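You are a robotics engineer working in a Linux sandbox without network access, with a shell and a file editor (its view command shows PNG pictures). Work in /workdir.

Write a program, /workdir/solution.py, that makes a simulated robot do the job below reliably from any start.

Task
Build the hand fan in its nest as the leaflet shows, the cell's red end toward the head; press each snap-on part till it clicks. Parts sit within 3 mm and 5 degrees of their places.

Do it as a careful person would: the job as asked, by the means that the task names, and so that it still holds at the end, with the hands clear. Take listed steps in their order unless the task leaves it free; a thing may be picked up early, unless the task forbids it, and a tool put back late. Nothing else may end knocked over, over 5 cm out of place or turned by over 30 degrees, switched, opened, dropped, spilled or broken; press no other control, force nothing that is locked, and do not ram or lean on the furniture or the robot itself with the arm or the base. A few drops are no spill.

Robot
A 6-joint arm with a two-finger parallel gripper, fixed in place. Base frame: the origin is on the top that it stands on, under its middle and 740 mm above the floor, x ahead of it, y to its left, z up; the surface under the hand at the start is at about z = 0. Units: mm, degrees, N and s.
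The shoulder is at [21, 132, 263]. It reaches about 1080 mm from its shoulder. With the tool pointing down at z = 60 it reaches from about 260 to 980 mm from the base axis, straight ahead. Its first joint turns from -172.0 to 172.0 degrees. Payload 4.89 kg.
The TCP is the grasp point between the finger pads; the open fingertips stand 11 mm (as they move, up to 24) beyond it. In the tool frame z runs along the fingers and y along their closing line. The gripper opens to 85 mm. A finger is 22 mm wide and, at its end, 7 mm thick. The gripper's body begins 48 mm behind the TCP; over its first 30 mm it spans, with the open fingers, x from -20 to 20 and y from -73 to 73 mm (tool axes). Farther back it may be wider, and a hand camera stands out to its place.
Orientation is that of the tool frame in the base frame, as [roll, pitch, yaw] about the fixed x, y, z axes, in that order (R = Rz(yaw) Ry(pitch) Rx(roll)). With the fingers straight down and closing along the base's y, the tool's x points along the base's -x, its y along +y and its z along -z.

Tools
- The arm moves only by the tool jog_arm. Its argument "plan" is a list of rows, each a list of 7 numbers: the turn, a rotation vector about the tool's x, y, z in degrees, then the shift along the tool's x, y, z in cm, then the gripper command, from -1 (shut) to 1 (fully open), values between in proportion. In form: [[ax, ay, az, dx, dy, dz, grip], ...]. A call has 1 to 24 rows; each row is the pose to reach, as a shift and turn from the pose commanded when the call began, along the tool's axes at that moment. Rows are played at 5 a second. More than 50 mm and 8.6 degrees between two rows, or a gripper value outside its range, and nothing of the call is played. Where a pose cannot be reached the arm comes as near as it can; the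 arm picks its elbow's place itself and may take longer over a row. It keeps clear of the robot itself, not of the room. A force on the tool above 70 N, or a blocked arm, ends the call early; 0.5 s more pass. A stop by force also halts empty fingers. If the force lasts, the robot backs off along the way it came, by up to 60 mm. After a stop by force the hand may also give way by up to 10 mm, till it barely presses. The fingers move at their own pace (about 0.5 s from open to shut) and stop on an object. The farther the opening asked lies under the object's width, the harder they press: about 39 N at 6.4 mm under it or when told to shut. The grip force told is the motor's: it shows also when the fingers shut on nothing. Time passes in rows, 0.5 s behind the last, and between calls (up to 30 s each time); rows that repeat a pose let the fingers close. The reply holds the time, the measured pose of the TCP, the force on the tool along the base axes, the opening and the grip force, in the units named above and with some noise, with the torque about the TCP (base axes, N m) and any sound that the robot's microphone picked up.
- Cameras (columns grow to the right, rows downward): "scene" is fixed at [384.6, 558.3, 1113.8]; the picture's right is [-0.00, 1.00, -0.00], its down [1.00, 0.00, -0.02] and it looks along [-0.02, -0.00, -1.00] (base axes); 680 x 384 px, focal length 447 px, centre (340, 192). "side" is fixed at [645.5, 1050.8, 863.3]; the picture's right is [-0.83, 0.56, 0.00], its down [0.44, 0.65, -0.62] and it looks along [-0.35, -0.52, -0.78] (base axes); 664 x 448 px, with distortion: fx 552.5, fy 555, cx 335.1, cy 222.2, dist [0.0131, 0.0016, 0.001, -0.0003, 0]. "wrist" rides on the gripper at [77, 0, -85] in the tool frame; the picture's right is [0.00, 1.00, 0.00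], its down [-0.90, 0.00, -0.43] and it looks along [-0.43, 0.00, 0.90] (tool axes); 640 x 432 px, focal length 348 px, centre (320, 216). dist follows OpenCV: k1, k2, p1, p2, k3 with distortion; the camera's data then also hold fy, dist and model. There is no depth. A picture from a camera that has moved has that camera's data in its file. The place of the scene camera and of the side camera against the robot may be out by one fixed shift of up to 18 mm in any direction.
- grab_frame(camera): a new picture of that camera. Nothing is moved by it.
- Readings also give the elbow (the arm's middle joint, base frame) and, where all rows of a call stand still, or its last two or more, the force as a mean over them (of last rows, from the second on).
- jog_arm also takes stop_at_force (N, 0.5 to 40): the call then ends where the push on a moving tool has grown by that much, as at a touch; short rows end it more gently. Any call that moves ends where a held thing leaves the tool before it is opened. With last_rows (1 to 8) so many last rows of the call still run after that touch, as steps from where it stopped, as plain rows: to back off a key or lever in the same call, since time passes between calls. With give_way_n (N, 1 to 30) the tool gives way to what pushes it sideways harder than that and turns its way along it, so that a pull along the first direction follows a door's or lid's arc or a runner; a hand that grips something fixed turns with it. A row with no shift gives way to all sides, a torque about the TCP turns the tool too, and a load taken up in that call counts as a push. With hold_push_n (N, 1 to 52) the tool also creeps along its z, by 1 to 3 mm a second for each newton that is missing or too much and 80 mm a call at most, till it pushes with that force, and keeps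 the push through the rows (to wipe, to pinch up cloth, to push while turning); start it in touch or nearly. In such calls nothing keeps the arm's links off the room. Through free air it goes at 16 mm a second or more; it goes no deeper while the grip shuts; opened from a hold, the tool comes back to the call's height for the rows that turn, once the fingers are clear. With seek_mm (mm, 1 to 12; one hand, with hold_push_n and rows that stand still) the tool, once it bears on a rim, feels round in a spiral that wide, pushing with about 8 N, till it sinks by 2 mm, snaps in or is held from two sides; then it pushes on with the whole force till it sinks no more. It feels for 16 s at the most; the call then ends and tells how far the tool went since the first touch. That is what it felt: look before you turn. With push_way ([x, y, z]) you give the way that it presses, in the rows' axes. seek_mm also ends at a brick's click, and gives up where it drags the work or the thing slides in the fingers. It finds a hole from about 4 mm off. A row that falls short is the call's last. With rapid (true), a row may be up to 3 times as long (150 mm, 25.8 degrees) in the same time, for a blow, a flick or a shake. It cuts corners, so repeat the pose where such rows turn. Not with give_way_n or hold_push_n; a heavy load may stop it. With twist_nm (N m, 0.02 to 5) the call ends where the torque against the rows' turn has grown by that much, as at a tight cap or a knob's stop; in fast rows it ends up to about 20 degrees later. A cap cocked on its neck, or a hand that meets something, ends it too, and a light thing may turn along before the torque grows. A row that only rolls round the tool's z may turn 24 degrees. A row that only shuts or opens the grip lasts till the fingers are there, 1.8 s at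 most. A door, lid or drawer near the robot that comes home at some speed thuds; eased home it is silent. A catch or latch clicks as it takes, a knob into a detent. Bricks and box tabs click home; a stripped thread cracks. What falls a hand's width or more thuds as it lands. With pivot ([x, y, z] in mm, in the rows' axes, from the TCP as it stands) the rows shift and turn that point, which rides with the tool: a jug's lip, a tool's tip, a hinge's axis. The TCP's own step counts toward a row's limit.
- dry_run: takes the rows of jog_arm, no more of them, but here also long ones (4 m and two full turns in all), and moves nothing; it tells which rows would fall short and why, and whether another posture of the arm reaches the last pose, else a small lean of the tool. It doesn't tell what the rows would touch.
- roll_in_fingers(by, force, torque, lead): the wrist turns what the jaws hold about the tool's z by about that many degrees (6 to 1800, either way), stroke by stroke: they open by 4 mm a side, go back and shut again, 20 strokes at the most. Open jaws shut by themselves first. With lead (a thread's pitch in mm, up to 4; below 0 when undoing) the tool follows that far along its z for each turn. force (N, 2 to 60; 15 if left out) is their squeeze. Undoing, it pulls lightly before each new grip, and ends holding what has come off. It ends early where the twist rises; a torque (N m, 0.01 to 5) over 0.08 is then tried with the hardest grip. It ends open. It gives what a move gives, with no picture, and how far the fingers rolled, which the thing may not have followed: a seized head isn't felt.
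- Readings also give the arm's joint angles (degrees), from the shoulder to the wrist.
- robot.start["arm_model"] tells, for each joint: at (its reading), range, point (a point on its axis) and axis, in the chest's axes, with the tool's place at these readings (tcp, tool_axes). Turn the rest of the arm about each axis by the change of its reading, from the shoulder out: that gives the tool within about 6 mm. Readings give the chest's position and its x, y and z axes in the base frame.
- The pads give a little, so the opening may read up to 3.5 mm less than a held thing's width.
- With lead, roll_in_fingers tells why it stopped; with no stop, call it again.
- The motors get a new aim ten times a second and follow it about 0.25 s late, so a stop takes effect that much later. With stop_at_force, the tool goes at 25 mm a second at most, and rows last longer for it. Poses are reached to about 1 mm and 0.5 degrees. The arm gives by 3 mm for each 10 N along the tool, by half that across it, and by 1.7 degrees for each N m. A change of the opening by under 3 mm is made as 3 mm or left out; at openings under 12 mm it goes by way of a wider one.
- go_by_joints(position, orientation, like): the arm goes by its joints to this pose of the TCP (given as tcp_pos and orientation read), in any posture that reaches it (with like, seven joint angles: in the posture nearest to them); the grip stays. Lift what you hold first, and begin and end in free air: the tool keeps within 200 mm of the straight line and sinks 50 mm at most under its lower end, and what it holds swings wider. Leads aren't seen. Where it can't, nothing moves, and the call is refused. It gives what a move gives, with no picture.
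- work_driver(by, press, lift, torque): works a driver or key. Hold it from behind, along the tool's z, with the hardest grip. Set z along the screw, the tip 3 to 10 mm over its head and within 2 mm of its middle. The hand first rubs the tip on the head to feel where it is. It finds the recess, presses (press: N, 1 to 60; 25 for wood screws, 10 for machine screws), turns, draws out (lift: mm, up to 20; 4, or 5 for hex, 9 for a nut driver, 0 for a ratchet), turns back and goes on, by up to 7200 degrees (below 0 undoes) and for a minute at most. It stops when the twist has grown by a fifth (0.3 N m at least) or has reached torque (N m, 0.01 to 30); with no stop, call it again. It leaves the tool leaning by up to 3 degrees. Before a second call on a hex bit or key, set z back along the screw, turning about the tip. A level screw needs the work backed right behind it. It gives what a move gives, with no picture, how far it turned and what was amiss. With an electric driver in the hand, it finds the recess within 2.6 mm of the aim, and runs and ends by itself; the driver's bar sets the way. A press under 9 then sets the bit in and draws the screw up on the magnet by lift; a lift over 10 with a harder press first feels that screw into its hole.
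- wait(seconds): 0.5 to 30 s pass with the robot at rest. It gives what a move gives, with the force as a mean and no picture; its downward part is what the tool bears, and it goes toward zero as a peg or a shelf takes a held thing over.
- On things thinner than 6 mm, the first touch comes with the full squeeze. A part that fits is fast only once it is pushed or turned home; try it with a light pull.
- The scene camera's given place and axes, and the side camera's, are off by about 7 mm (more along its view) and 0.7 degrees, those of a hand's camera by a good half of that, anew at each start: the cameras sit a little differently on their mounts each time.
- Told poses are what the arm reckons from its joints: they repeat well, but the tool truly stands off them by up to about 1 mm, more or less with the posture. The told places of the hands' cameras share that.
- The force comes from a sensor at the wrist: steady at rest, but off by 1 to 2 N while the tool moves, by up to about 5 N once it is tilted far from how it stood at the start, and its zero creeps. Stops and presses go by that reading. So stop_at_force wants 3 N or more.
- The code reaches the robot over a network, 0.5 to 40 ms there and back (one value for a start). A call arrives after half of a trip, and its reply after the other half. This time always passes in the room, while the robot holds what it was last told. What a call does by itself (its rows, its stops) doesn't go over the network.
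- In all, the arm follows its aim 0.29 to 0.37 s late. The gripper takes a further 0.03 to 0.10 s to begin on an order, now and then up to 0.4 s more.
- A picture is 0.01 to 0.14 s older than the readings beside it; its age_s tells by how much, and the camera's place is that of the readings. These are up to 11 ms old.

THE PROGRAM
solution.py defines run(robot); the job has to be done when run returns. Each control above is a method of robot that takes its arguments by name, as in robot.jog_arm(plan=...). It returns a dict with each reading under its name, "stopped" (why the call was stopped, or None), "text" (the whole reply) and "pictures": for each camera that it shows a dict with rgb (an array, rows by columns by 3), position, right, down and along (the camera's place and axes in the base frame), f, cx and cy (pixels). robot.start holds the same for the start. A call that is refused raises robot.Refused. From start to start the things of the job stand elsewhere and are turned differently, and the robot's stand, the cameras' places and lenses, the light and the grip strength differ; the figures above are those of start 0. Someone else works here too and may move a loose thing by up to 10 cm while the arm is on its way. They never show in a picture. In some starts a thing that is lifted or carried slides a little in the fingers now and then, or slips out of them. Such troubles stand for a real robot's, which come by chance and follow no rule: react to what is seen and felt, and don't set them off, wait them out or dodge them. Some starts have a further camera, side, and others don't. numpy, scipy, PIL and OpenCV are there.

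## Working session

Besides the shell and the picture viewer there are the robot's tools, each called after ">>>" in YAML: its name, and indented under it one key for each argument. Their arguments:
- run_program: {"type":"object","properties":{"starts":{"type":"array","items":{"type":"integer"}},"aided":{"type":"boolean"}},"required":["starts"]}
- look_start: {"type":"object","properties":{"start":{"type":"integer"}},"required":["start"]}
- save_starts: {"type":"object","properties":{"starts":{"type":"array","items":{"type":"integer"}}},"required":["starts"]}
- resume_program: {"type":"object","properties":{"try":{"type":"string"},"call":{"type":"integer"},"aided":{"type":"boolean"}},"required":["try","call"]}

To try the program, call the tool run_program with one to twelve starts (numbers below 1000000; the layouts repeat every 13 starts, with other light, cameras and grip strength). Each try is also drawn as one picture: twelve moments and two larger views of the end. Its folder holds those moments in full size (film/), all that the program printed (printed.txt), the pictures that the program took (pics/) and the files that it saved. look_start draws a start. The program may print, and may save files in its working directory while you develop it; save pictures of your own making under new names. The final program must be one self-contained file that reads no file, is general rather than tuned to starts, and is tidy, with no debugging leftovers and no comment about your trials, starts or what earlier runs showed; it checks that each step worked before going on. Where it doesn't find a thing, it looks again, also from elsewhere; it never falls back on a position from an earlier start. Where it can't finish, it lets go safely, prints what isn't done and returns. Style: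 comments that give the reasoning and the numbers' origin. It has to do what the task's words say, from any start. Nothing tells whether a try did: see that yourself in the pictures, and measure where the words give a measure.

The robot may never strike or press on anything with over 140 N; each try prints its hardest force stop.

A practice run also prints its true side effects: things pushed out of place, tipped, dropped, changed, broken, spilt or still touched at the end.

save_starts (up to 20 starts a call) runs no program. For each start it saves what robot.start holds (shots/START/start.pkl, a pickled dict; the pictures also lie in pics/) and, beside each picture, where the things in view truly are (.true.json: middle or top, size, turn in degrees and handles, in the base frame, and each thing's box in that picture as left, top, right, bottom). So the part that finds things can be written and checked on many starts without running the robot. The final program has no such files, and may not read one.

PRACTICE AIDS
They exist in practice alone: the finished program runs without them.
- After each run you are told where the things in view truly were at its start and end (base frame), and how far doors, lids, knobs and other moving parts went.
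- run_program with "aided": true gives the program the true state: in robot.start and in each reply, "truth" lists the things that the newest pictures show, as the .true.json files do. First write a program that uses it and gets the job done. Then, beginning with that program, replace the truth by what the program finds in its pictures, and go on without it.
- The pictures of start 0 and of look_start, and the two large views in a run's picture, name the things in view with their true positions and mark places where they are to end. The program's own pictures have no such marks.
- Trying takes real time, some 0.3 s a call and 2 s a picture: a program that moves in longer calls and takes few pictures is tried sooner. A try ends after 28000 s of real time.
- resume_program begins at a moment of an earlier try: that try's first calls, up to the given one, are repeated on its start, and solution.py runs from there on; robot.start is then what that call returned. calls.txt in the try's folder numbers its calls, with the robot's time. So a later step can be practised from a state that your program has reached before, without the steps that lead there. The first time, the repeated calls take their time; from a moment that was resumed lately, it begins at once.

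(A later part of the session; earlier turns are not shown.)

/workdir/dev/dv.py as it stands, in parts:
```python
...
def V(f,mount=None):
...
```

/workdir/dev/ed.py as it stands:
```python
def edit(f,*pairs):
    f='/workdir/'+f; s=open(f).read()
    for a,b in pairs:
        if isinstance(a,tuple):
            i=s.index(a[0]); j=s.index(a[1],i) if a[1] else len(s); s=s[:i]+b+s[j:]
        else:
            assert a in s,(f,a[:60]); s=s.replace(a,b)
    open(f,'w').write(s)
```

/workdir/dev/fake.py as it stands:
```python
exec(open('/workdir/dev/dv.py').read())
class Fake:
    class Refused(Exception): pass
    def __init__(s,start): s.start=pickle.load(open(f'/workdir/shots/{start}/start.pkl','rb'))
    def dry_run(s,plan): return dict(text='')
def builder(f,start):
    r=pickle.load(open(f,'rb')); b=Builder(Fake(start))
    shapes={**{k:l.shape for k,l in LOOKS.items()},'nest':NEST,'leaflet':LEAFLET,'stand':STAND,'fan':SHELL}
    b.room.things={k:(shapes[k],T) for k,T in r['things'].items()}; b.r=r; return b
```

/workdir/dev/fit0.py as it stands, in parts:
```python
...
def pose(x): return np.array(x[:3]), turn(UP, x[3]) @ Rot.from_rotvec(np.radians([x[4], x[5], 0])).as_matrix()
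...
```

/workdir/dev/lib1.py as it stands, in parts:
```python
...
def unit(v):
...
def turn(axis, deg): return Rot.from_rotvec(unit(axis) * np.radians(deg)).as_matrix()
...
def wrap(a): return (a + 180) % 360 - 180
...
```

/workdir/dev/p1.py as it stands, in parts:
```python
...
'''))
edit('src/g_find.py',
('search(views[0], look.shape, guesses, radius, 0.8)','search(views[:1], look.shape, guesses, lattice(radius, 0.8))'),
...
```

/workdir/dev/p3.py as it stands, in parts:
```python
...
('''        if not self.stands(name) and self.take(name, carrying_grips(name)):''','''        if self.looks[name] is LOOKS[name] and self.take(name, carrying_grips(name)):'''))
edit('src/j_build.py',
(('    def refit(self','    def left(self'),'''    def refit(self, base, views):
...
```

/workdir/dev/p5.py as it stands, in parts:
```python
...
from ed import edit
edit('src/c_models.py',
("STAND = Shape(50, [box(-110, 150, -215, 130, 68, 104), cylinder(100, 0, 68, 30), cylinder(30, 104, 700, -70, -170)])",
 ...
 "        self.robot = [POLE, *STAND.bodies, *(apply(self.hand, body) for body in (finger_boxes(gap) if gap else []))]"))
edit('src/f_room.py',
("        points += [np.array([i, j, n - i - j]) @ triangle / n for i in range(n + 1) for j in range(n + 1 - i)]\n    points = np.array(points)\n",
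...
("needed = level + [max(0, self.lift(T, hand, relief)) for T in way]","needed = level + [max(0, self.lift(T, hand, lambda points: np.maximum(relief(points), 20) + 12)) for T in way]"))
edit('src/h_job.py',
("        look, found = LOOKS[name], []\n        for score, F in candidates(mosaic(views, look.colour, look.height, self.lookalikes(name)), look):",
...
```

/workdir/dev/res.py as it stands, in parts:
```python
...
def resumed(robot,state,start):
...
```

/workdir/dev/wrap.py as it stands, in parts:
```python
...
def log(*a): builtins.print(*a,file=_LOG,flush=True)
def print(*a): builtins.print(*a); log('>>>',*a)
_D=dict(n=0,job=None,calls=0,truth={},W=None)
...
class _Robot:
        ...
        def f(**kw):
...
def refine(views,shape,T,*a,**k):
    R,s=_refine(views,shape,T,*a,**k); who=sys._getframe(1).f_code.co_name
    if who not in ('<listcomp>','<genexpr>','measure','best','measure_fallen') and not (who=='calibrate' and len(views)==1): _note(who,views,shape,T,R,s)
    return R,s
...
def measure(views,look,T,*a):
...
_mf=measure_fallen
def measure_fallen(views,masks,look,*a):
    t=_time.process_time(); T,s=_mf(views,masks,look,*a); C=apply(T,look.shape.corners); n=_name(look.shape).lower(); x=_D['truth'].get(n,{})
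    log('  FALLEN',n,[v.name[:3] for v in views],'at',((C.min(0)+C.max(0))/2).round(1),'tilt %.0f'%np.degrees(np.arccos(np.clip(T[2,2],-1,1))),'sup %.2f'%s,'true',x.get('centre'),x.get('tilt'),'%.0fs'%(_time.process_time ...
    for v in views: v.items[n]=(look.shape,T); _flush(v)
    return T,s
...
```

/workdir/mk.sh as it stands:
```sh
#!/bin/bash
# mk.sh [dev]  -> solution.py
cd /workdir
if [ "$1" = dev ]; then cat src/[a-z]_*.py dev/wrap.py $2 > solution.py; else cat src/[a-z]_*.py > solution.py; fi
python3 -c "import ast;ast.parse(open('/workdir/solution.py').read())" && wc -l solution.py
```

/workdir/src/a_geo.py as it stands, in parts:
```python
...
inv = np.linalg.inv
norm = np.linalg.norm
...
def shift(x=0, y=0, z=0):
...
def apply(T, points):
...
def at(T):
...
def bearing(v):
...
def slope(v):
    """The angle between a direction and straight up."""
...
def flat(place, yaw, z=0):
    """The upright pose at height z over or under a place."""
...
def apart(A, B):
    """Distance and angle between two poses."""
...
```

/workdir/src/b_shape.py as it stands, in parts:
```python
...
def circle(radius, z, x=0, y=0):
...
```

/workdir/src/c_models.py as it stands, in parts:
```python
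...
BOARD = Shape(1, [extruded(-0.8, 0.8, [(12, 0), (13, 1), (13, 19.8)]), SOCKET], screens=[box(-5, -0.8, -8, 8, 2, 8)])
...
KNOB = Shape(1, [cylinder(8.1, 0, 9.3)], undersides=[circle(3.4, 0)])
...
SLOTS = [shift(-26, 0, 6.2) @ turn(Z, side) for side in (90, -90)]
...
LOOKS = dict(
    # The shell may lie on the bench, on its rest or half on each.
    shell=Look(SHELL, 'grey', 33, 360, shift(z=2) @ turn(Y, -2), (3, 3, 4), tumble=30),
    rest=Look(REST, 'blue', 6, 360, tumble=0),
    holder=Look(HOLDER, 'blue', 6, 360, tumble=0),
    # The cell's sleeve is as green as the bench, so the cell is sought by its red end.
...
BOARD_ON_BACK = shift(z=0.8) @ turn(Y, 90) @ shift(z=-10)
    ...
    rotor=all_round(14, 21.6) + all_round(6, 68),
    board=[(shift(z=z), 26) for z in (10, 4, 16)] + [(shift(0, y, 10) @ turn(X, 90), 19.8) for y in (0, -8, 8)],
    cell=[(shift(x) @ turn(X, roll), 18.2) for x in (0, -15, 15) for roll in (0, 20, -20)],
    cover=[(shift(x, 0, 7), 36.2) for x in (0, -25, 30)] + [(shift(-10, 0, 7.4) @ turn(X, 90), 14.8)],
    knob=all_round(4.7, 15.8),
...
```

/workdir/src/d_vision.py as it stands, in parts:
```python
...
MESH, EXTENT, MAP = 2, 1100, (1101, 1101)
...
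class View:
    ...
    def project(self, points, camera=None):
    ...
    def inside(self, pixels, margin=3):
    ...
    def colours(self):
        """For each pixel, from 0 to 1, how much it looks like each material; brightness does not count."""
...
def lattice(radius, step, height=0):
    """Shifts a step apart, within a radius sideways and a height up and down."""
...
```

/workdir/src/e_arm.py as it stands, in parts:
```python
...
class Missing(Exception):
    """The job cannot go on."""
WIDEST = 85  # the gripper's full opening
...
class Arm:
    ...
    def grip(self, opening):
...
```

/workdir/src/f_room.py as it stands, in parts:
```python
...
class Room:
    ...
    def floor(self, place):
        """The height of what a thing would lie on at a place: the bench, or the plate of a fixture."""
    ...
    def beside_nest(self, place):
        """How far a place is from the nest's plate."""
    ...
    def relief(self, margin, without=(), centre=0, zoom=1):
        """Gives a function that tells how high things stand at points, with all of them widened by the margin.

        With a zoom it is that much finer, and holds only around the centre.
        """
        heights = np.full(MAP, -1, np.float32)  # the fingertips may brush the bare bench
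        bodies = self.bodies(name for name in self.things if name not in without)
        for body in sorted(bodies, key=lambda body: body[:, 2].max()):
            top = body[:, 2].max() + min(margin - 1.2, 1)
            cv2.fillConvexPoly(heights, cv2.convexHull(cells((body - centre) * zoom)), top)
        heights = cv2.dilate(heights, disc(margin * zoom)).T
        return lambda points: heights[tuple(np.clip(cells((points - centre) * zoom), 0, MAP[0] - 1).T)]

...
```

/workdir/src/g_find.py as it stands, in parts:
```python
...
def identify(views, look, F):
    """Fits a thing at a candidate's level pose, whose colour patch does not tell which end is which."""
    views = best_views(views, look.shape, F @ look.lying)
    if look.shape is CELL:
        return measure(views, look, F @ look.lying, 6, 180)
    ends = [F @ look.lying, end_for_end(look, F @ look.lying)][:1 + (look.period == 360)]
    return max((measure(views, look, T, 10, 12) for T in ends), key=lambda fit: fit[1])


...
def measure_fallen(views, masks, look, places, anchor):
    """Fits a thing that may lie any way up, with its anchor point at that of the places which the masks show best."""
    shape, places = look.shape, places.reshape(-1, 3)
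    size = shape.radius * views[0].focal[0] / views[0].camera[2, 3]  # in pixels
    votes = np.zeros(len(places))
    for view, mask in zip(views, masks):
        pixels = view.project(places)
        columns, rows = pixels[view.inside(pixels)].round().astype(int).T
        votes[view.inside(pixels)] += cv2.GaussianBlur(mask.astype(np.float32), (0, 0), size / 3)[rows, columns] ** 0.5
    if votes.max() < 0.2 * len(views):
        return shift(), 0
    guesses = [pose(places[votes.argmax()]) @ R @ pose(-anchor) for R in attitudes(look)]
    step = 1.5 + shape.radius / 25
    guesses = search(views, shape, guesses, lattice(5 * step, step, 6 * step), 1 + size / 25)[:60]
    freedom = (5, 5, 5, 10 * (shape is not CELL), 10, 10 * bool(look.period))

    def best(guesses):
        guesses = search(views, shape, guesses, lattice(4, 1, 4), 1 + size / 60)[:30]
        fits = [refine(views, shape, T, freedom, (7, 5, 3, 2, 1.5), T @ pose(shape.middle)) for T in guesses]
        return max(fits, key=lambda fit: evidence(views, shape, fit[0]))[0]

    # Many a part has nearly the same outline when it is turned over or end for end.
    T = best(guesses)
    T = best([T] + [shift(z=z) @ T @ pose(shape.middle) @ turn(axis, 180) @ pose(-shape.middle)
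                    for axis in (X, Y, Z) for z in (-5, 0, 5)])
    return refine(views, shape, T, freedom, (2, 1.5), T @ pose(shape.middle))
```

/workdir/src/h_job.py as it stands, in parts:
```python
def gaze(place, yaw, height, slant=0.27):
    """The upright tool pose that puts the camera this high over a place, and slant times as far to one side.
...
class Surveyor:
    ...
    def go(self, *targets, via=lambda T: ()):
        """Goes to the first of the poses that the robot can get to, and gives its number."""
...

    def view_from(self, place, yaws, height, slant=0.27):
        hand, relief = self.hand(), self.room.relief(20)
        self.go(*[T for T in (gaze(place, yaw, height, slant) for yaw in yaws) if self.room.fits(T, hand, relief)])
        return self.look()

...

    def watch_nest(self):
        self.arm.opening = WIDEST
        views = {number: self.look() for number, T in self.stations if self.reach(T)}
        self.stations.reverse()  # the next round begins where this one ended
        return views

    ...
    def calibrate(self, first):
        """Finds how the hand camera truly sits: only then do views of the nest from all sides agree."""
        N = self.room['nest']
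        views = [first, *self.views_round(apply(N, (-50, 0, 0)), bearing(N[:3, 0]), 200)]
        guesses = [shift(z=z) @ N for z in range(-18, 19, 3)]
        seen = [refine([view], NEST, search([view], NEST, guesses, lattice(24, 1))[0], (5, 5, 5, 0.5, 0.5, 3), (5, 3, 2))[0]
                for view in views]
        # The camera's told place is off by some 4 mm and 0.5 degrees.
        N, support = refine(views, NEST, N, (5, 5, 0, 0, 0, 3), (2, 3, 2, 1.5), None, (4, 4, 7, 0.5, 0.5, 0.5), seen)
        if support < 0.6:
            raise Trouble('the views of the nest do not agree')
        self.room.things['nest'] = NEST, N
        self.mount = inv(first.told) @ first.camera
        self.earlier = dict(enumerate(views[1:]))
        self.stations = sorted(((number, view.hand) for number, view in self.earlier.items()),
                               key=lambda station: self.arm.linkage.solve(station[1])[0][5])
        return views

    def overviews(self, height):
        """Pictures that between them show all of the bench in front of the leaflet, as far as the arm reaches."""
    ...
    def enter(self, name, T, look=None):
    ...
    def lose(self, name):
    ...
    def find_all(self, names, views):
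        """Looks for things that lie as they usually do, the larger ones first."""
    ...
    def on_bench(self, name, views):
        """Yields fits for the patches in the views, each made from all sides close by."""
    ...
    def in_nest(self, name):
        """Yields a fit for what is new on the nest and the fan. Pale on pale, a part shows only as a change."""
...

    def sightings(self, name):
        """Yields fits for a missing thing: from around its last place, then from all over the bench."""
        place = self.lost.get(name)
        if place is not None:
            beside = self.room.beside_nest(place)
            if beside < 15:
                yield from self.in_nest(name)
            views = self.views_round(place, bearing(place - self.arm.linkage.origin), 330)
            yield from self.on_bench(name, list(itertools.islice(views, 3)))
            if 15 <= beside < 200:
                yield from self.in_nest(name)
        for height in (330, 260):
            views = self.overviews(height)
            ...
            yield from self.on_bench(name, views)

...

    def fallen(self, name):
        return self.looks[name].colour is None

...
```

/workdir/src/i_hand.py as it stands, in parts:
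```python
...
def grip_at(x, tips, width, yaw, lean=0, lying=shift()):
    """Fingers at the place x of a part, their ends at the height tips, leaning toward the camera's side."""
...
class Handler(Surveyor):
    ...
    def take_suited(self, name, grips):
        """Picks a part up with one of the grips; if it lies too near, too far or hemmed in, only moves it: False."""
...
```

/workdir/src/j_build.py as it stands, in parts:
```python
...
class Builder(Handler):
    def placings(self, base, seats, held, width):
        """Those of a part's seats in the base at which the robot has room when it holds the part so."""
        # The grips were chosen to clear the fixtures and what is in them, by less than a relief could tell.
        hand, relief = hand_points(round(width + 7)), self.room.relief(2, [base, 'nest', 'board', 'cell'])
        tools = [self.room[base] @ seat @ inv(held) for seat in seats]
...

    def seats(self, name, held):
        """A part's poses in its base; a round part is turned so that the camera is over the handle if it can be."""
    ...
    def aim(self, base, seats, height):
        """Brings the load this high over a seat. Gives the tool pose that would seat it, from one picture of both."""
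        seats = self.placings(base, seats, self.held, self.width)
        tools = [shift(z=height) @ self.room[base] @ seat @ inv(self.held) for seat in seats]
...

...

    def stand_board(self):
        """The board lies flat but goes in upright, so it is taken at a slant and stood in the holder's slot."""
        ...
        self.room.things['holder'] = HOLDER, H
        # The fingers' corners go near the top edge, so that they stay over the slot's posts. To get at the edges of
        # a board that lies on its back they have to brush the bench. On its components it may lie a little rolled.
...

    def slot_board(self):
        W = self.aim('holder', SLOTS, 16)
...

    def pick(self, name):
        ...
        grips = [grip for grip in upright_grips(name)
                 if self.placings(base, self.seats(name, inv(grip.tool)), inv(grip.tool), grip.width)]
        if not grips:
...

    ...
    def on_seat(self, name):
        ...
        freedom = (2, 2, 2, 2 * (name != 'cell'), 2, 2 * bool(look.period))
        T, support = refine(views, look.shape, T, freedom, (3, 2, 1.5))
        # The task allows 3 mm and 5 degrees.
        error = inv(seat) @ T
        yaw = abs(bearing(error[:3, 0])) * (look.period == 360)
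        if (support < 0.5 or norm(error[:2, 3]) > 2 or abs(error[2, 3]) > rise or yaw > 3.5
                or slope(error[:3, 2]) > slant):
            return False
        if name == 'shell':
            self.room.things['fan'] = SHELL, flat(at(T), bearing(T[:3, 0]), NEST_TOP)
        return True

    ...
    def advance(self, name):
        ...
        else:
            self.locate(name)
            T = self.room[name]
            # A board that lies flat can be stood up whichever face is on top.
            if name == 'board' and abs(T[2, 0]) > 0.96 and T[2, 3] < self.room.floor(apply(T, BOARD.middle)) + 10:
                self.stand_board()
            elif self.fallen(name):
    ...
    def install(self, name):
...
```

View /workdir/dev/m1.png

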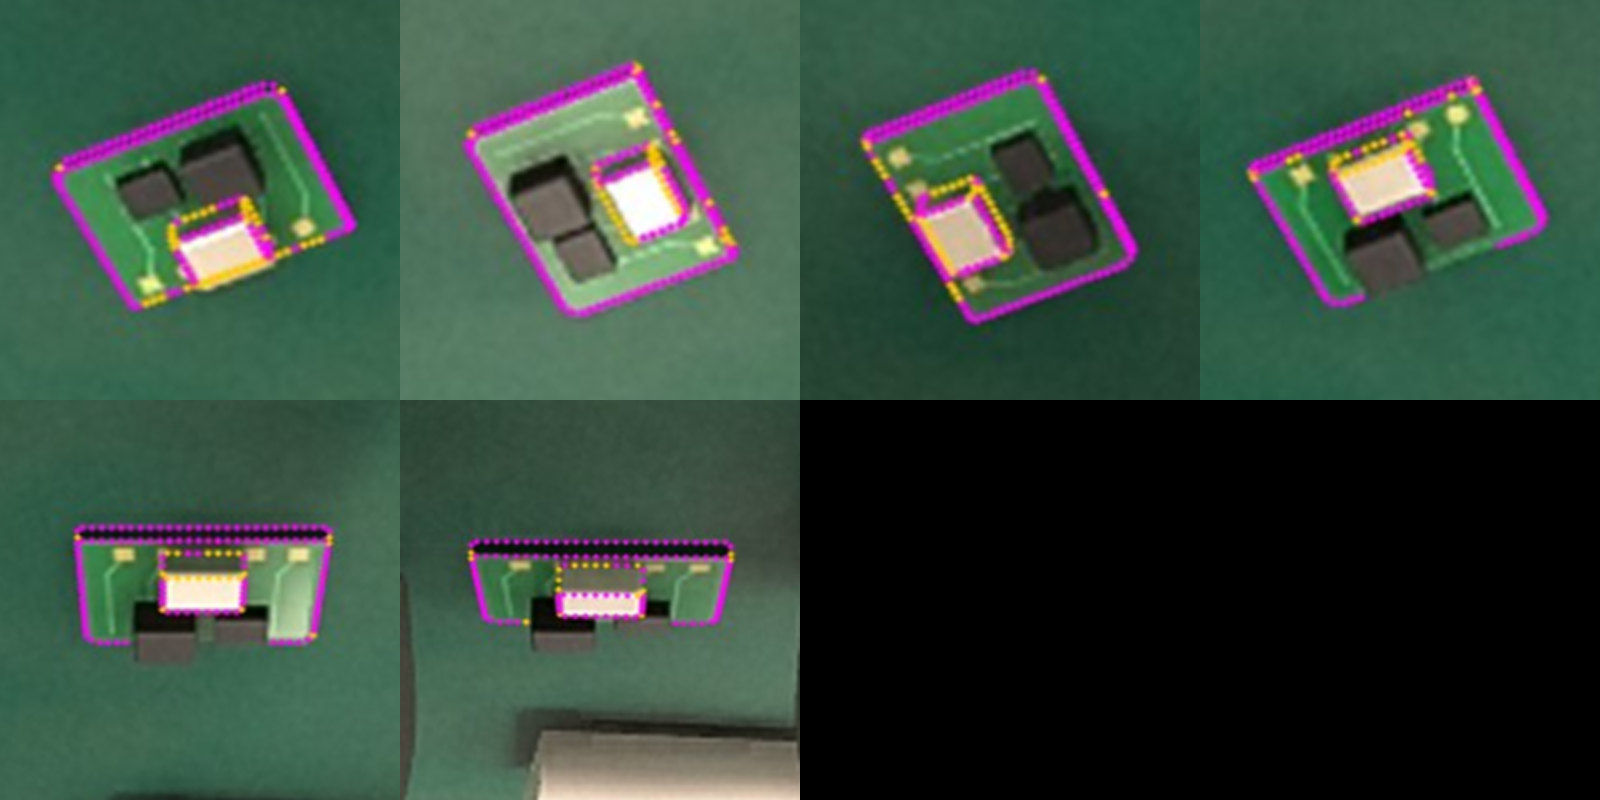

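```bash
cd /workdir && cp -r src old/src6 && cat > /tmp/e.py <<'E'
exec(open('/workdir/dev/ed.py').read())
edit('src/c_models.py',
 ("""    board=[(shift(z=z), 26) for z in (10, 4, 16)] + [(shift(0, y, 10) @ turn(X, 90), 19.8) for y in (0, -8, 8)],
""","""    board=[(shift(z=z), 26) for z in (10, 4, 16)] + [(shift(0, y, 10) @ turn(X, 90), 19.8) for y in (0, -8, 8)]
    + [(shift(-3.4, 0, 14.4), 8.5), (shift(-3.4, 0, 9.8) @ turn(X, 90), 15.6)],
"""))
edit('src/f_room.py',
 ("heights = np.full(MAP, -1, np.float32)  # the fingertips may brush the bare bench","heights = np.full(MAP, -0.1, np.float32)  # under 0 where the bench is bare"))
edit('src/g_find.py',
 ("    return max((measure(views, look, T, 10, 12) for T in ends), key=lambda fit: fit[1])",
  "    return max((measure(views, look, T, 10, 36 if look.period < 360 else 12) for T in ends), key=lambda fit: fit[1])"),
 ("def measure_fallen(",'''def hole_in_sight(views, T):
    """Above 0 if the views show the dark hole in the underside of a knob at T, under 0 if they show a plain face."""
    total = 0
    for view in views:
        hole, face = (view.project(apply(T, circle(radius, 0))) for radius in (1.2, 6))
        if unit(at(T) - at(view.camera)) @ T[:3, 2] > 0.3 and view.inside(face).all():
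            hole, face = (np.median(view.rgb[tuple(pixels.round().astype(int).T[::-1])]) for pixels in (hole, face))
            total += 0.7 - hole / (face + 1)
    return total


def measure_fallen('''),
 ("""    T = best([T] + [shift(z=z) @ T @ pose(shape.middle) @ turn(axis, 180) @ pose(-shape.middle)
                    for axis in (X, Y, Z) for z in (-5, 0, 5)])
""","""    flips = [pose(shape.middle) @ turn(axis, 180) @ pose(-shape.middle) for axis in (X, Y, Z)]
    T = best([T] + [shift(z=z) @ T @ flip for flip in flips for z in (-5, 0, 5)])
    if shape is KNOB:
        T = max((T, T @ flips[0]), key=lambda T: hole_in_sight(views, T))
"""))
edit('src/h_job.py',
 (("    def view_from(","    def watch_nest"),'''    def view_from(self, place, yaws, height, slant=0.27, leans=(0,)):
        """A view of a place. Leaning from or toward the base, the hand gets to places that are too near or too far."""
        hand, relief, across = self.hand(), self.room.relief(20), np.cross(Z, place - self.arm.linkage.origin)
        poses = [pose(place) @ turn(across, lean) @ pose(-place) @ gaze(place, yaw, height, slant)
                 for lean in leans for yaw in yaws]
        self.go(*(T for T in poses if self.room.fits(T, hand, relief)))
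        return self.look()

    def views_round(self, place, yaw, height, slant=0.27, leans=(0, 15, -15, 30, -30)):
        """Yields views of a place from one side after the other, as far as the arm gets there."""
        self.arm.opening = WIDEST
        for side in (180, 90, 270, 0):
            with contextlib.suppress(Trouble):
                yield self.view_from(place, yaw + side + np.array([0, 20, -20]), height, slant, leans)

'''),
 ("bearing(N[:3, 0]), 200)]","bearing(N[:3, 0]), 200, leans=[0])]"),
 (("    def sightings(","    def fallen("),'''    def near_last_place(self, name):
        """Yields fits for a thing around the place where it went missing."""
        place = self.lost[name]
        beside = self.room.beside_nest(place)
        if beside < 15:
            yield from self.in_nest(name)
        views = self.views_round(place, bearing(place - self.arm.linkage.origin), 330)
        yield from self.on_bench(name, list(itertools.islice(views, 3)))
        if 15 <= beside < 200:
            yield from self.in_nest(name)

    def all_over(self, name, height):
        """Yields fits for a thing anywhere on the bench. The others may have been moved too, so they are found anew."""
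        views = self.overviews(height)
        self.find_all([other for other in self.loose if other != name and self.looks[other] is LOOKS[other]], views)
        yield from self.on_bench(name, views)

    def seek(self, name):
        """Gives the pose of a missing thing. Right fits show half of their edges or more, false ones up to half."""
        best = None, 0
        searches = [self.near_last_place(name)] if name in self.lost else []
        for fits in (*searches, self.all_over(name, 330), self.all_over(name, 260)):
            for fit in fits:
                best = max(best, fit, key=lambda fit: fit[1])
                if best[1] > 0.6:
                    break
            if best[1] > 0.45:
                break
        if best[1] < 0.38:
            raise Missing(f'the {name} is nowhere to be seen')
        return best[0]

    def locate(self, name):
        """Makes sure that the room has the thing, and notes how it lies."""
        if name in self.room.things:
            return
        usual, T = LOOKS[name], self.seek(name)
        fallen = usual._replace(colour=None, period=360)
        for look in [usual] + [fallen._replace(lying=BOARD_ON_BACK)] * (name == 'board'):
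            F = T @ inv(look.lying)
            level = flat(at(F), bearing(F[:3, 0]), self.room.floor(at(F)) * (look.tumble > 0))
            if np.less(apart(F, level), (3, 8)).all():
                self.enter(name, level @ look.lying, look)
                return
        self.enter(name, T, fallen._replace(lying=inv(flat(apply(T, usual.shape.middle), 0)) @ T, play=(0.5, 1, 1)))

'''))
edit('src/j_build.py',
 ("def placings(self, base, seats, held, width):","def placings(self, name, base, seats, held, width):"),
 ("self.room.relief(2, [base, 'nest', 'board', 'cell'])","self.room.relief(2, [name, base, 'nest', 'board', 'cell'])"),
 ("self.placings(base, seats, self.held, self.width)","self.placings(self.load, base, seats, self.held, self.width)"),
 ("if self.placings(base, self.seats(name, inv(grip.tool))","if self.placings(name, base, self.seats(name, inv(grip.tool))"),
 (("        # The fingers' corners go near the top edge","    def slot_board"),
'''        # The fingers' corners go near the top edge, so that they stay over the slot's posts. Of a board on its back
        # they take the socket, for its edges lie too low. On its components it may lie a little rolled.
        T = self.room['board']
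        level = flat(apply(T, (0, 0, 10)), bearing(T[:3, 2]), self.room.floor(apply(T, BOARD.middle)))
        x, tips, width = (8, 1, 26) if T[2, 0] > 0 else (6, 1.5, 8.5)
        grips = [grip_at(x, tips, width, 0, lean, inv(level) @ T) for lean in (40, 35)]
        grips = [grip for grip in grips if self.placings('board', 'holder', SLOTS, inv(grip.tool), 26)]
        if not grips:
            raise Missing('there is no room to stand the board in the holder')
        if self.take_suited('board', grips):
            self.width = 26  # however it is held, the fingers have to open wider than the board to leave it
            self.slot_board()

'''),
 (("        T, support = refine(views, look.shape, T, freedom, (3, 2, 1.5))","        if name == 'shell':\n            self.room.things['fan']"),
'''        T, support = refine(views, look.shape, T, freedom, (3, 2, 1.5))
        # The shell's own edges give a support of up to 0.55 without the part, which adds 0.2 or more.
        without = refine(list(self.earlier.values()), look.shape, T, freedom, (3, 2, 1.5))[1]
        # The task allows 3 mm and 5 degrees. The board's slant shows poorly, but its guides leave it no choice.
        error = inv(seat) @ T
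        yaw = abs(bearing(error[:3, 0])) * (look.period == 360)
        if (support < max(0.5, without + 0.11) or norm(error[:2, 3]) > 2 or abs(error[2, 3]) > rise or yaw > 3.5
                or slope(error[:3, 2]) > slant + 4 * (name == 'board')):
            return False
'''),
 (("            T = self.room[name]\n            # A board that lies flat","                self.stand_board()"),
'''            if name == 'board' and self.lies_flat():
'''),
 ("    def stand_board(self):",'''    def lies_flat(self):
        """Whether the board lies on its back, or within 16 degrees on its components, with nothing under it."""
        T = self.room['board']
        low = T[2, 3] < self.room.floor(apply(T, BOARD.middle)) + 10
        return self.looks['board'].lying is BOARD_ON_BACK or T[2, 0] > 0.96 and low

    def stand_board(self):'''))
edit('dev/wrap.py',("if who not in (","if who=='on_seat' and views and views[0] in _D['job'].earlier.values(): log('   before %.2f'%s)\n    elif who not in ("))
E
python3 /tmp/e.py && cat > dev/t54.py <<'E'
exec(open('/workdir/dev/fake.py').read())
import re
for R in ['039_start25','039_start28','038_start20','038_start21']:
    fs={int(f.split('/')[-1].split('_')[0]):f for f in glob.glob(f'/workdir/runs/{R}/*_*.pkl')}
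    for l in open(f'/workdir/runs/{R}/log.txt'):
        m=re.match(r"\s+FALLEN knob \[(.*?)\] at \[(.*?)\] tilt (\S+) sup (\S+) true (.*) (\d+) \d+s",l)
        if not m or float(m[4])<0.6: continue
        vs=[V(fs[int(x.strip("' "))]) for x in m[1].split(',')]; p=np.array(m[2].split(),float)
        T,s=measure_fallen(vs,[v.colours['blue'] for v in vs],LOOKS['knob'],p+lattice(9,3,3),KNOB.middle)
        F=T@pose(KNOB.middle)@turn(X,180)@pose(-KNOB.middle)
        print(R,m[1][:6],'true tilt',m[6],'axis',T[:3,2],'sup %.2f'%s,'hole %.2f flipped %.2f'%(hole_in_sight(vs,T),hole_in_sight(vs,F)),flush=True)
E
python3 dev/t54.py
```

```text
039_start25 '382', true tilt 180 axis [ 0.   -0.01 -1.  ] sup 0.81 hole 1.99 flipped 0.00
039_start25 '391', true tilt 90 axis [-0.27 -0.96  0.02] sup 0.65 hole 0.46 flipped -0.50
039_start25 '400', true tilt 180 axis [ 0.   -0.01 -1.  ] sup 0.85 hole 1.93 flipped 0.00
039_start25 '409', true tilt 84 axis [-0.05 -0.99  0.11] sup 0.73 hole 0.30 flipped -0.36
039_start25 '418', true tilt 0 axis [-0.    0.01  1.  ] sup 0.87 hole 0.00 flipped -1.28
039_start28 '279', true tilt 84 axis [-0.89 -0.45  0.11] sup 0.77 hole -0.16 flipped -0.78
039_start28 '288', true tilt 0 axis [ 0.01 -0.    1.  ] sup 0.91 hole 0.00 flipped -1.30
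038_start20 '149', true tilt 180 axis [ 0.01  0.13 -0.99] sup 0.76 hole 0.80 flipped 0.00
038_start20 '157', true tilt 84 axis [-0.82  0.57  0.11] sup 0.76 hole 0.00 flipped -0.34
038_start20 '165', true tilt 180 axis [ 0.01  0.06 -1.  ] sup 0.79 hole 0.83 flipped 0.00
038_start20 '172', true tilt 180 axis [ 0.03  0.05 -1.  ] sup 0.82 hole 0.83 flipped 0.00
038_start20 '180', true tilt 90 axis [-0.99  0.15 -0.03] sup 0.75 hole 0.00 flipped 0.00
038_start20 '188', true tilt 180 axis [ 0.01  0.04 -1.  ] sup 0.81 hole 0.75 flipped 0.00
038_start20 '196', true tilt 84 axis [-0.74  0.67  0.1 ] sup 0.80 hole 0.00 flipped -0.36
038_start20 '204', true tilt 180 axis [ 0.03  0.04 -1.  ] sup 0.82 hole 0.70 flipped 0.00
038_start20 '212', true tilt 84 axis [ 0.98 -0.08  0.19] sup 0.74 hole 0.00 flipped -0.36
038_start20 '220', true tilt 0 axis [-0.04 -0.08  1.  ] sup 0.76 hole 0.00 flipped -1.08
038_start21 '194', true tilt 0 axis [-0.18  0.09  0.98] sup 0.85 hole 0.00 flipped -0.63
038_start21 '211', true tilt 180 axis [ 0.2  -0.09 -0.98] sup 0.85 hole 0.76 flipped 0.00
038_start21 '223', true tilt 84 axis [-0.98  0.06 -0.17] sup 0.63 hole 0.00 flipped 0.00
038_start21 '236', true tilt 0 axis [-0.06  0.01  1.  ] sup 0.85 hole 0.00 flipped -1.02
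```

```bash
cd /workdir && cat > dev/x6.py <<'E'
def run(robot):
    try:
        b=resumed(robot,'/workdir/runs/039_start28/state_board.pk',28)
        b.lose('board'); b.lost['board']=np.array([298.,631,0])
        adv=b.advance; cnt=[0]
        def a(name):
            cnt[0]+=1
            if cnt[0]>7: raise Missing('too many rounds')
            return adv(name)
        b.advance=a
        b.install('board')
    except Exception: log(traceback.format_exc()); print('CRASH',traceback.format_exc()[-200:])
E
./mk.sh dev "dev/res.py dev/x6.py"
```

```text
1931 solution.py
```

>>> resume_program:
  try: "runs/039_start28"
  call: 312
  aided: true

```text
start 28: the program ran to its end; ended at 1006 s after 261 calls; force stops 0; side effects: none; picture: runs/040_start28/film.png
truly, at the start (base frame, mm): rear shell middle [318.0, 385.0, 23.0], turned -162.0 degrees; circuit board middle [348.0, 723.0, 3.0], turned -71.0 degrees; fan motor middle [475.0, 202.0, 12.0], turned 19.0 degrees; small rotor middle [243.0, 206.0, 8.0], turned 116.0 degrees; battery cell middle [280.0, 683.0, 15.0], turned 90.0 degrees; handle cover middle [176.0, 667.0, 10.0], turned -77.0 degrees; speed knob middle [93.0, 616.0, 5.0], turned -37.0 degrees; tail loop middle [125.0, 187.0, 12.0], turned -83.0 degrees; front guard middle [40.0, 772.0, 7.0], turned -161.0 degrees; hub cap middle [186.0, 802.0, 5.0], turned 7.0 degrees; cell holder middle [280.0, 660.0, 7.0], turned 90.0 degrees; shell rest middle [199.0, 330.0, 8.0], turned 90.0 degrees
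truly, at the end (base frame, mm): rear shell middle [167.0, 500.0, 33.0], turned 90.0 degrees; circuit board middle [228.0, 598.0, 3.0], turned -26.0 degrees; fan motor middle [120.0, 500.0, 29.0], turned 157.0 degrees; small rotor middle [121.0, 500.0, 41.0], turned -68.0 degrees; battery cell middle [281.0, 682.0, 15.0], turned 90.0 degrees; handle cover middle [176.0, 667.0, 10.0], turned -77.0 degrees; speed knob middle [93.0, 616.0, 5.0], turned -37.0 degrees; tail loop middle [125.0, 187.0, 12.0], turned -83.0 degrees; front guard middle [40.0, 772.0, 7.0], turned -161.0 degrees; hub cap middle [186.0, 802.0, 5.0], turned 7.0 degrees; cell holder middle [281.0, 659.0, 7.0], turned 90.0 degrees; shell rest middle [199.0, 330.0, 8.0], turned 90.0 degrees; hand fan leaflet middle [-62.0, 453.0, 133.0], turned 84.0 degrees
board: the board is no longer where it was seen
board: stopped in row 19: the held thing left the tool; the commanded pose is now the measured one
CRASH        ~~~~~~~~~~~~^^^^^^
  File "solution.py", line 1927, in a
    if cnt[0]>7: raise Missing('too many rounds')
                 ^^^^^^^^^^^^^^^^^^^^^^^^^^^^^^^^
<run_path>.Missing: too many rounds
```

```bash
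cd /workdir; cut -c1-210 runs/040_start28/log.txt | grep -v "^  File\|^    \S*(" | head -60
```

```text
== board call 13 t 526.6
  FALLEN board ['008', '009', '010', '011'] at [224.4 611.6   3.9] tilt 90 sup 0.76 true [224.0, 612.0, 3.0] 90 29s
   fit sight BOARD ['013'] [214.21 610.61   0.91] yaw 5.8 tilt [ 0. 90.] moved [-0.11  0.1  -0.32 -0.04  0.    0.  ] sup 0.76 
   fit sight BOARD ['014'] [213.1  609.57   1.03] yaw 8.0 tilt [-0. 90.] moved [-0.12 -0.91 -1.21 -2.15  0.    0.  ] sup 0.44 
  take board True lean 40 w 8 gap 8.8 call 49
   truth in hand [ 6.12 -0.08 27.14] yaw 270 tilt 2
   fit in_hand BOARD ['015'] [279.94 635.28  22.53] yaw -179.2 tilt [-0.79  0.29] moved [ 0.04 -0.18  0.18 -0.66  0.65  0.48] sup 0.91 
   fit sight HOLDER ['015'] [280.68 660.35  -0.1 ] yaw 90.1 tilt [0. 0.] moved [ 0.32 -0.77 -0.24  0.    0.   -0.19] sup 0.97 tint 0.73
  press -0.2(0.6,-0.7) -0.4(0.3,-0.4)F6,3,-2  gap 8.8
   fit sight HOLDER ['016'] [280.64 659.51  -0.05] yaw 90.3 tilt [0. 0.] moved [-0.84  0.04  0.05  0.    0.    0.16] sup 0.79 tint 0.80
   fit sight BOARD_TOP ['016'] [280.73 634.41   6.16] yaw -179.6 tilt [-0.   -0.66] moved [ 0.03 -0.9   0.01 -0.   -0.66  0.13] sup 0.94 
   fit sight HOLDER ['017'] [280.29 659.3    0.12] yaw 90.3 tilt [0. 0.] moved [-0.21  0.34  0.17  0.    0.    0.04] sup 0.86 tint 0.81
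   fit sight BOARD_TOP ['017'] [280.31 634.13   6.35] yaw -179.7 tilt [ 0.   -0.98] moved [ 0.13 -0.83  0.03  0.   -0.98 -0.02] sup 0.96 
  take board True lean 1 w 26 gap 25.9 call 78
   truth in hand [-2.49  0.03 27.49] yaw 90 tilt 0
   fit in_hand BOARD ['018'] [172.94 499.79  45.45] yaw 180.0 tilt [ 0.17 -0.4 ] moved [ 0.43  0.2   0.02  0.04 -0.59 -0.27] sup 0.76 
   fit refit FAN ['018'] [120.07 499.85  12.39] yaw -179.7 tilt [0.   0.05] moved [-0.32 -0.05  0.19  0.    0.05  0.02] sup 0.97 
  press 12.8(-0.0,0.9) 11.9(-0.0,-0.1)F3,1,1 11.4(0.5,-0.3)F5,1,1 8.2(0.6,-0.3) 7.0(0.5,-0.2) .. 0.0(0.3,-0.1)F11,2,-0 -0.1(0.2,-0.3)F13,2,0 -0.1(0.2,-0.3)F19,2,2  gap 25.9
   fit refit FAN ['019', '020', '021', '022'] [119.72 499.81  12.25] yaw -179.6 tilt [-0.03 -0.03] moved [ 0.35  0.04  0.05 -0.03 -0.03  0.11] sup 0.85 
   fit on_seat BOARD_TOP ['019', '020', '021', '022'] [175.67 500.43  25.62] yaw -179.6 tilt [0.32 4.32] moved [-1.06 -0.25  0.25  0.32  3.15 -0.04] sup 0.65 
   before 0.40
  FALLEN board ['023', '024', '025', '026'] at [177.3 500.5  35.4] tilt 7 sup 0.65 true [176.0, 501.0, 35.0] 0 27s
  take board False False gap 85.0 call 128
   fit sight BOARD ['027'] [174.4  500.87  25.47] yaw -176.0 tilt [-0.09  7.55] moved [ 2.1  -0.33  0.18 -0.6   0.74  3.88] sup 0.43 
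   fit sight BOARD ['028'] [177.58 501.1   25.42] yaw -179.3 tilt [-0.65  8.47] moved [-3.15 -0.   -0.46 -0.12  0.94 -3.17] sup 0.68 
  take board True lean 1 w 26 gap 25.9 call 136
  put aside [372.51 403.75  58.7 ]
  FALLEN board ['032', '033', '034', '035'] at [357.  409.    4.5] tilt 95 sup 0.82 true [357.0, 409.0, 3.0] 95 28s
   fit sight BOARD ['037'] [347.91 412.32   6.4 ] yaw -18.4 tilt [132.18  -0.  ] moved [ 0.24 -0.15  0.37 -0.05  0.    0.  ] sup 0.93 tint 0.98
   fit sight BOARD ['037'] [369.2  405.25   6.45] yaw 161.6 tilt [132.18  -0.  ] moved [-0.19  0.02 -3.02 -0.    0.    0.  ] sup 0.81 tint 0.89
   fit sight BOARD ['038'] [348.45 417.08   6.24] yaw -15.9 tilt [132.18   0.  ] moved [-0.24 -4.69 -0.98  2.46  0.   -0.19] sup 0.30 tint 0.00
   fit sight BOARD ['038'] [368.95 412.7    6.16] yaw 163.5 tilt [-132.18   -0.  ] moved [-0.19  1.42 -1.5  -0.56  0.    0.04] sup 0.30 tint 0.00
>>> board: the board is no longer where it was seen
  FALLEN board ['042', '043', '044', '045'] at [351.5 318.3   4.8] tilt 95 sup 0.82 true [351.0, 318.0, 3.0] 95 29s
  take board False False gap 85.0 call 205
   fit sight BOARD ['047'] [342.37 314.54   6.26] yaw 21.5 tilt [132.18  -0.  ] moved [ 0.1  -0.05  0.3  -0.22  0.    0.02] sup 0.77 tint 0.98
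   fit sight BOARD ['047'] [361.49 322.04   6.31] yaw -158.8 tilt [-132.18    0.  ] moved [-0.05 -0.03 -1.13 -0.34  0.    0.03] sup 0.69 tint 0.92
   fit sight BOARD ['048'] [342.25 314.34   6.39] yaw 21.6 tilt [132.18  -0.  ] moved [ 0.12  0.15 -0.2   0.09  0.   -0.01] sup 0.96 tint 0.90
   fit sight BOARD ['048'] [361.6  322.02   6.48] yaw -158.3 tilt [-132.18   -0.  ] moved [-0.02  0.02 -1.41  0.07  0.   -0.01] sup 0.70 tint 0.83
  take board True lean 0 w 26 gap 25.9 call 213
  put aside [381.1  320.98  60.7 ]
   fit sight BOARD ['050'] [370.89 323.39   6.37] yaw -10.6 tilt [132.18  -0.  ] moved [ 0.19 -0.43  0.07  0.33  0.   -0.03] sup 0.92 tint 0.97
   fit sight BOARD ['050'] [392.99 319.17   6.47] yaw 169.4 tilt [-132.18    0.  ] moved [-0.14 -0.08 -3.09  0.04  0.   -0.  ] sup 0.73 tint 0.89
   fit sight BOARD ['051'] [371.47 323.1    6.63] yaw -10.6 tilt [132.18  -0.  ] moved [ 0.3   0.18  0.61 -0.01  0.    0.  ] sup 0.94 tint 0.88
   fit sight BOARD ['051'] [391.2  319.77   6.61] yaw 171.7 tilt [-132.18    0.  ] moved [-0.07  0.36 -0.59  2.31 -0.   -0.18] sup 0.49 tint 0.81
  take board True lean 40 w 26 gap 25.9 call 229
   truth in hand [ 4.31 -0.08 28.11] yaw 90 tilt 1
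   fit in_hand BOARD ['052'] [281.5  633.31  22.01] yaw 0.4 tilt [ 0.08 -0.28] moved [ 0.04  0.2  -0.05  0.02 -0.32  0.13] sup 0.93 
   fit sight HOLDER ['052'] [281.52 659.59  -0.23] yaw 90.2 tilt [0. 0.] moved [ 0.48 -1.04 -0.07  0.    0.   -0.13] sup 0.88 tint 0.76
  press 0.5(-0.1,0.1) 0.3(-0.3,0.1)F6,1,-0  gap 25.9
   fit sight HOLDER ['053'] [281.17 659.44  -0.28] yaw 90.3 tilt [0. 0.] moved [-0.15  0.35 -0.05  0.    0.    0.15] sup 0.84 tint 0.81
   fit sight BOARD_TOP ['053'] [281.38 633.48   5.93] yaw 0.1 tilt [ 0.01 -2.18] moved [ 0.06  0.04  0.01 -0.   -0.18 -0.19] sup 0.96 
   fit sight HOLDER ['054'] [281.17 659.68  -0.07] yaw 90.4 tilt [0. 0.] moved [0.24 0.   0.21 0.   0.   0.08] sup 0.84 tint 0.82
   fit sight BOARD_TOP ['054'] [281.49 633.68   6.16] yaw -0.0 tilt [ 0.01 -2.01] moved [ 0.14  0.    0.03 -0.   -0.01 -0.4 ] sup 0.90 
  take board True lean 2 w 26 gap 25.9 call 257
   #259 STOP stopped in row 19: the held thing left the tool; the commanded pose is now the measured one HEARD None F [0.1, 0.7, 0.6] gap 16.1 tcp [241.2, 634.6, 68.4]
>>> board: stopped in row 19: the held thing left the tool; the commanded pose is now the measured one
Traceback (most recent call last):
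```

```bash
cd /workdir && cat > /tmp/e.py <<'E'
exec(open('/workdir/dev/ed.py').read())
edit('src/j_build.py',
 (("        # The task allows 3 mm and 5 degrees. The board's","        if name == 'shell':\n            self.room.things['fan']"),
'''        # The task allows 3 mm and 5 degrees. Of the board only the top edge shows well; its guides keep it upright.
        edge = shift(z=19.8 * (name == 'board'))
        error = inv(seat @ edge) @ T @ edge
        yaw = abs(bearing(error[:3, 0])) * (look.period == 360)
        if (support < max(0.5, without + 0.11) or norm(error[:2, 3]) > 2 or abs(error[2, 3]) > rise or yaw > 3.5
                or slope(error[:3, 2]) > slant and name != 'board'):
            return False
'''))
E
python3 /tmp/e.py; grep -h -E "fit on_seat BOARD_TOP" -B1 runs/03[789]*/log.txt runs/040*/log.txt | cut -c1-170; ./mk.sh dev
```

```text
   fit refit FAN ['108', '109', '110', '111'] [ 69.35 549.81  12.11] yaw -179.5 tilt [-0.05 -0.06] moved [ 0.31 -0.19 -0.09 -0.05 -0.06  0.05] sup 0.81 
   fit on_seat BOARD_TOP ['108', '109', '110', '111'] [124.67 549.83  25.22] yaw -179.6 tilt [0.47 1.24] moved [-1.43  0.42 -0.04  0.47  4.74 -0.03] sup 0.69 
--
   fit refit FAN ['118', '119', '120', '121'] [ 169.31 -449.83   12.  ] yaw -179.6 tilt [0.11 0.13] moved [-0.23 -0.02 -0.2   0.11  0.13  0.3 ] sup 0.84 
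   fit on_seat BOARD_TOP ['118', '119', '120', '121'] [ 224.43 -448.9    24.99] yaw 179.8 tilt [-0.13  2.3 ] moved [-0.21 -0.54 -0.37 -0.11 -0.03 -0.59] sup 0.62 
--
   fit refit SHELL ['279', '280', '281', '282'] [ 622.24 -155.87   12.09] yaw 44.8 tilt [0.02 0.09] moved [ 0.03  0.35 -0.11  0.02  0.09 -0.01] sup 0.86 
   fit on_seat BOARD_TOP ['279', '280', '281', '282'] [ 581.91 -195.11   25.48] yaw 44.6 tilt [0.53 5.07] moved [-0.96  0.53  0.09  0.54  2.74 -0.15] sup 0.67 
--
   fit refit SHELL ['288', '289', '290', '291'] [ 622.27 -156.     12.18] yaw 44.6 tilt [0.01 0.14] moved [-0.07 -0.11 -0.02  0.01  0.14 -0.19] sup 0.87 
   fit on_seat BOARD_TOP ['288', '289', '290', '291'] [ 583.11 -194.27   25.39] yaw 44.7 tilt [ 0.13 -0.08] moved [-0.84  0.21  0.08  0.13  2.25  0.11] sup 0.75 
--
   fit refit FAN ['019', '020', '021', '022'] [119.72 499.81  12.25] yaw -179.6 tilt [-0.03 -0.03] moved [ 0.35  0.04  0.05 -0.03 -0.03  0.11] sup 0.85 
   fit on_seat BOARD_TOP ['019', '020', '021', '022'] [175.67 500.43  25.62] yaw -179.6 tilt [0.32 4.32] moved [-1.06 -0.25  0.25  0.32  3.15 -0.04] sup 0.65 
1905 solution.py
```

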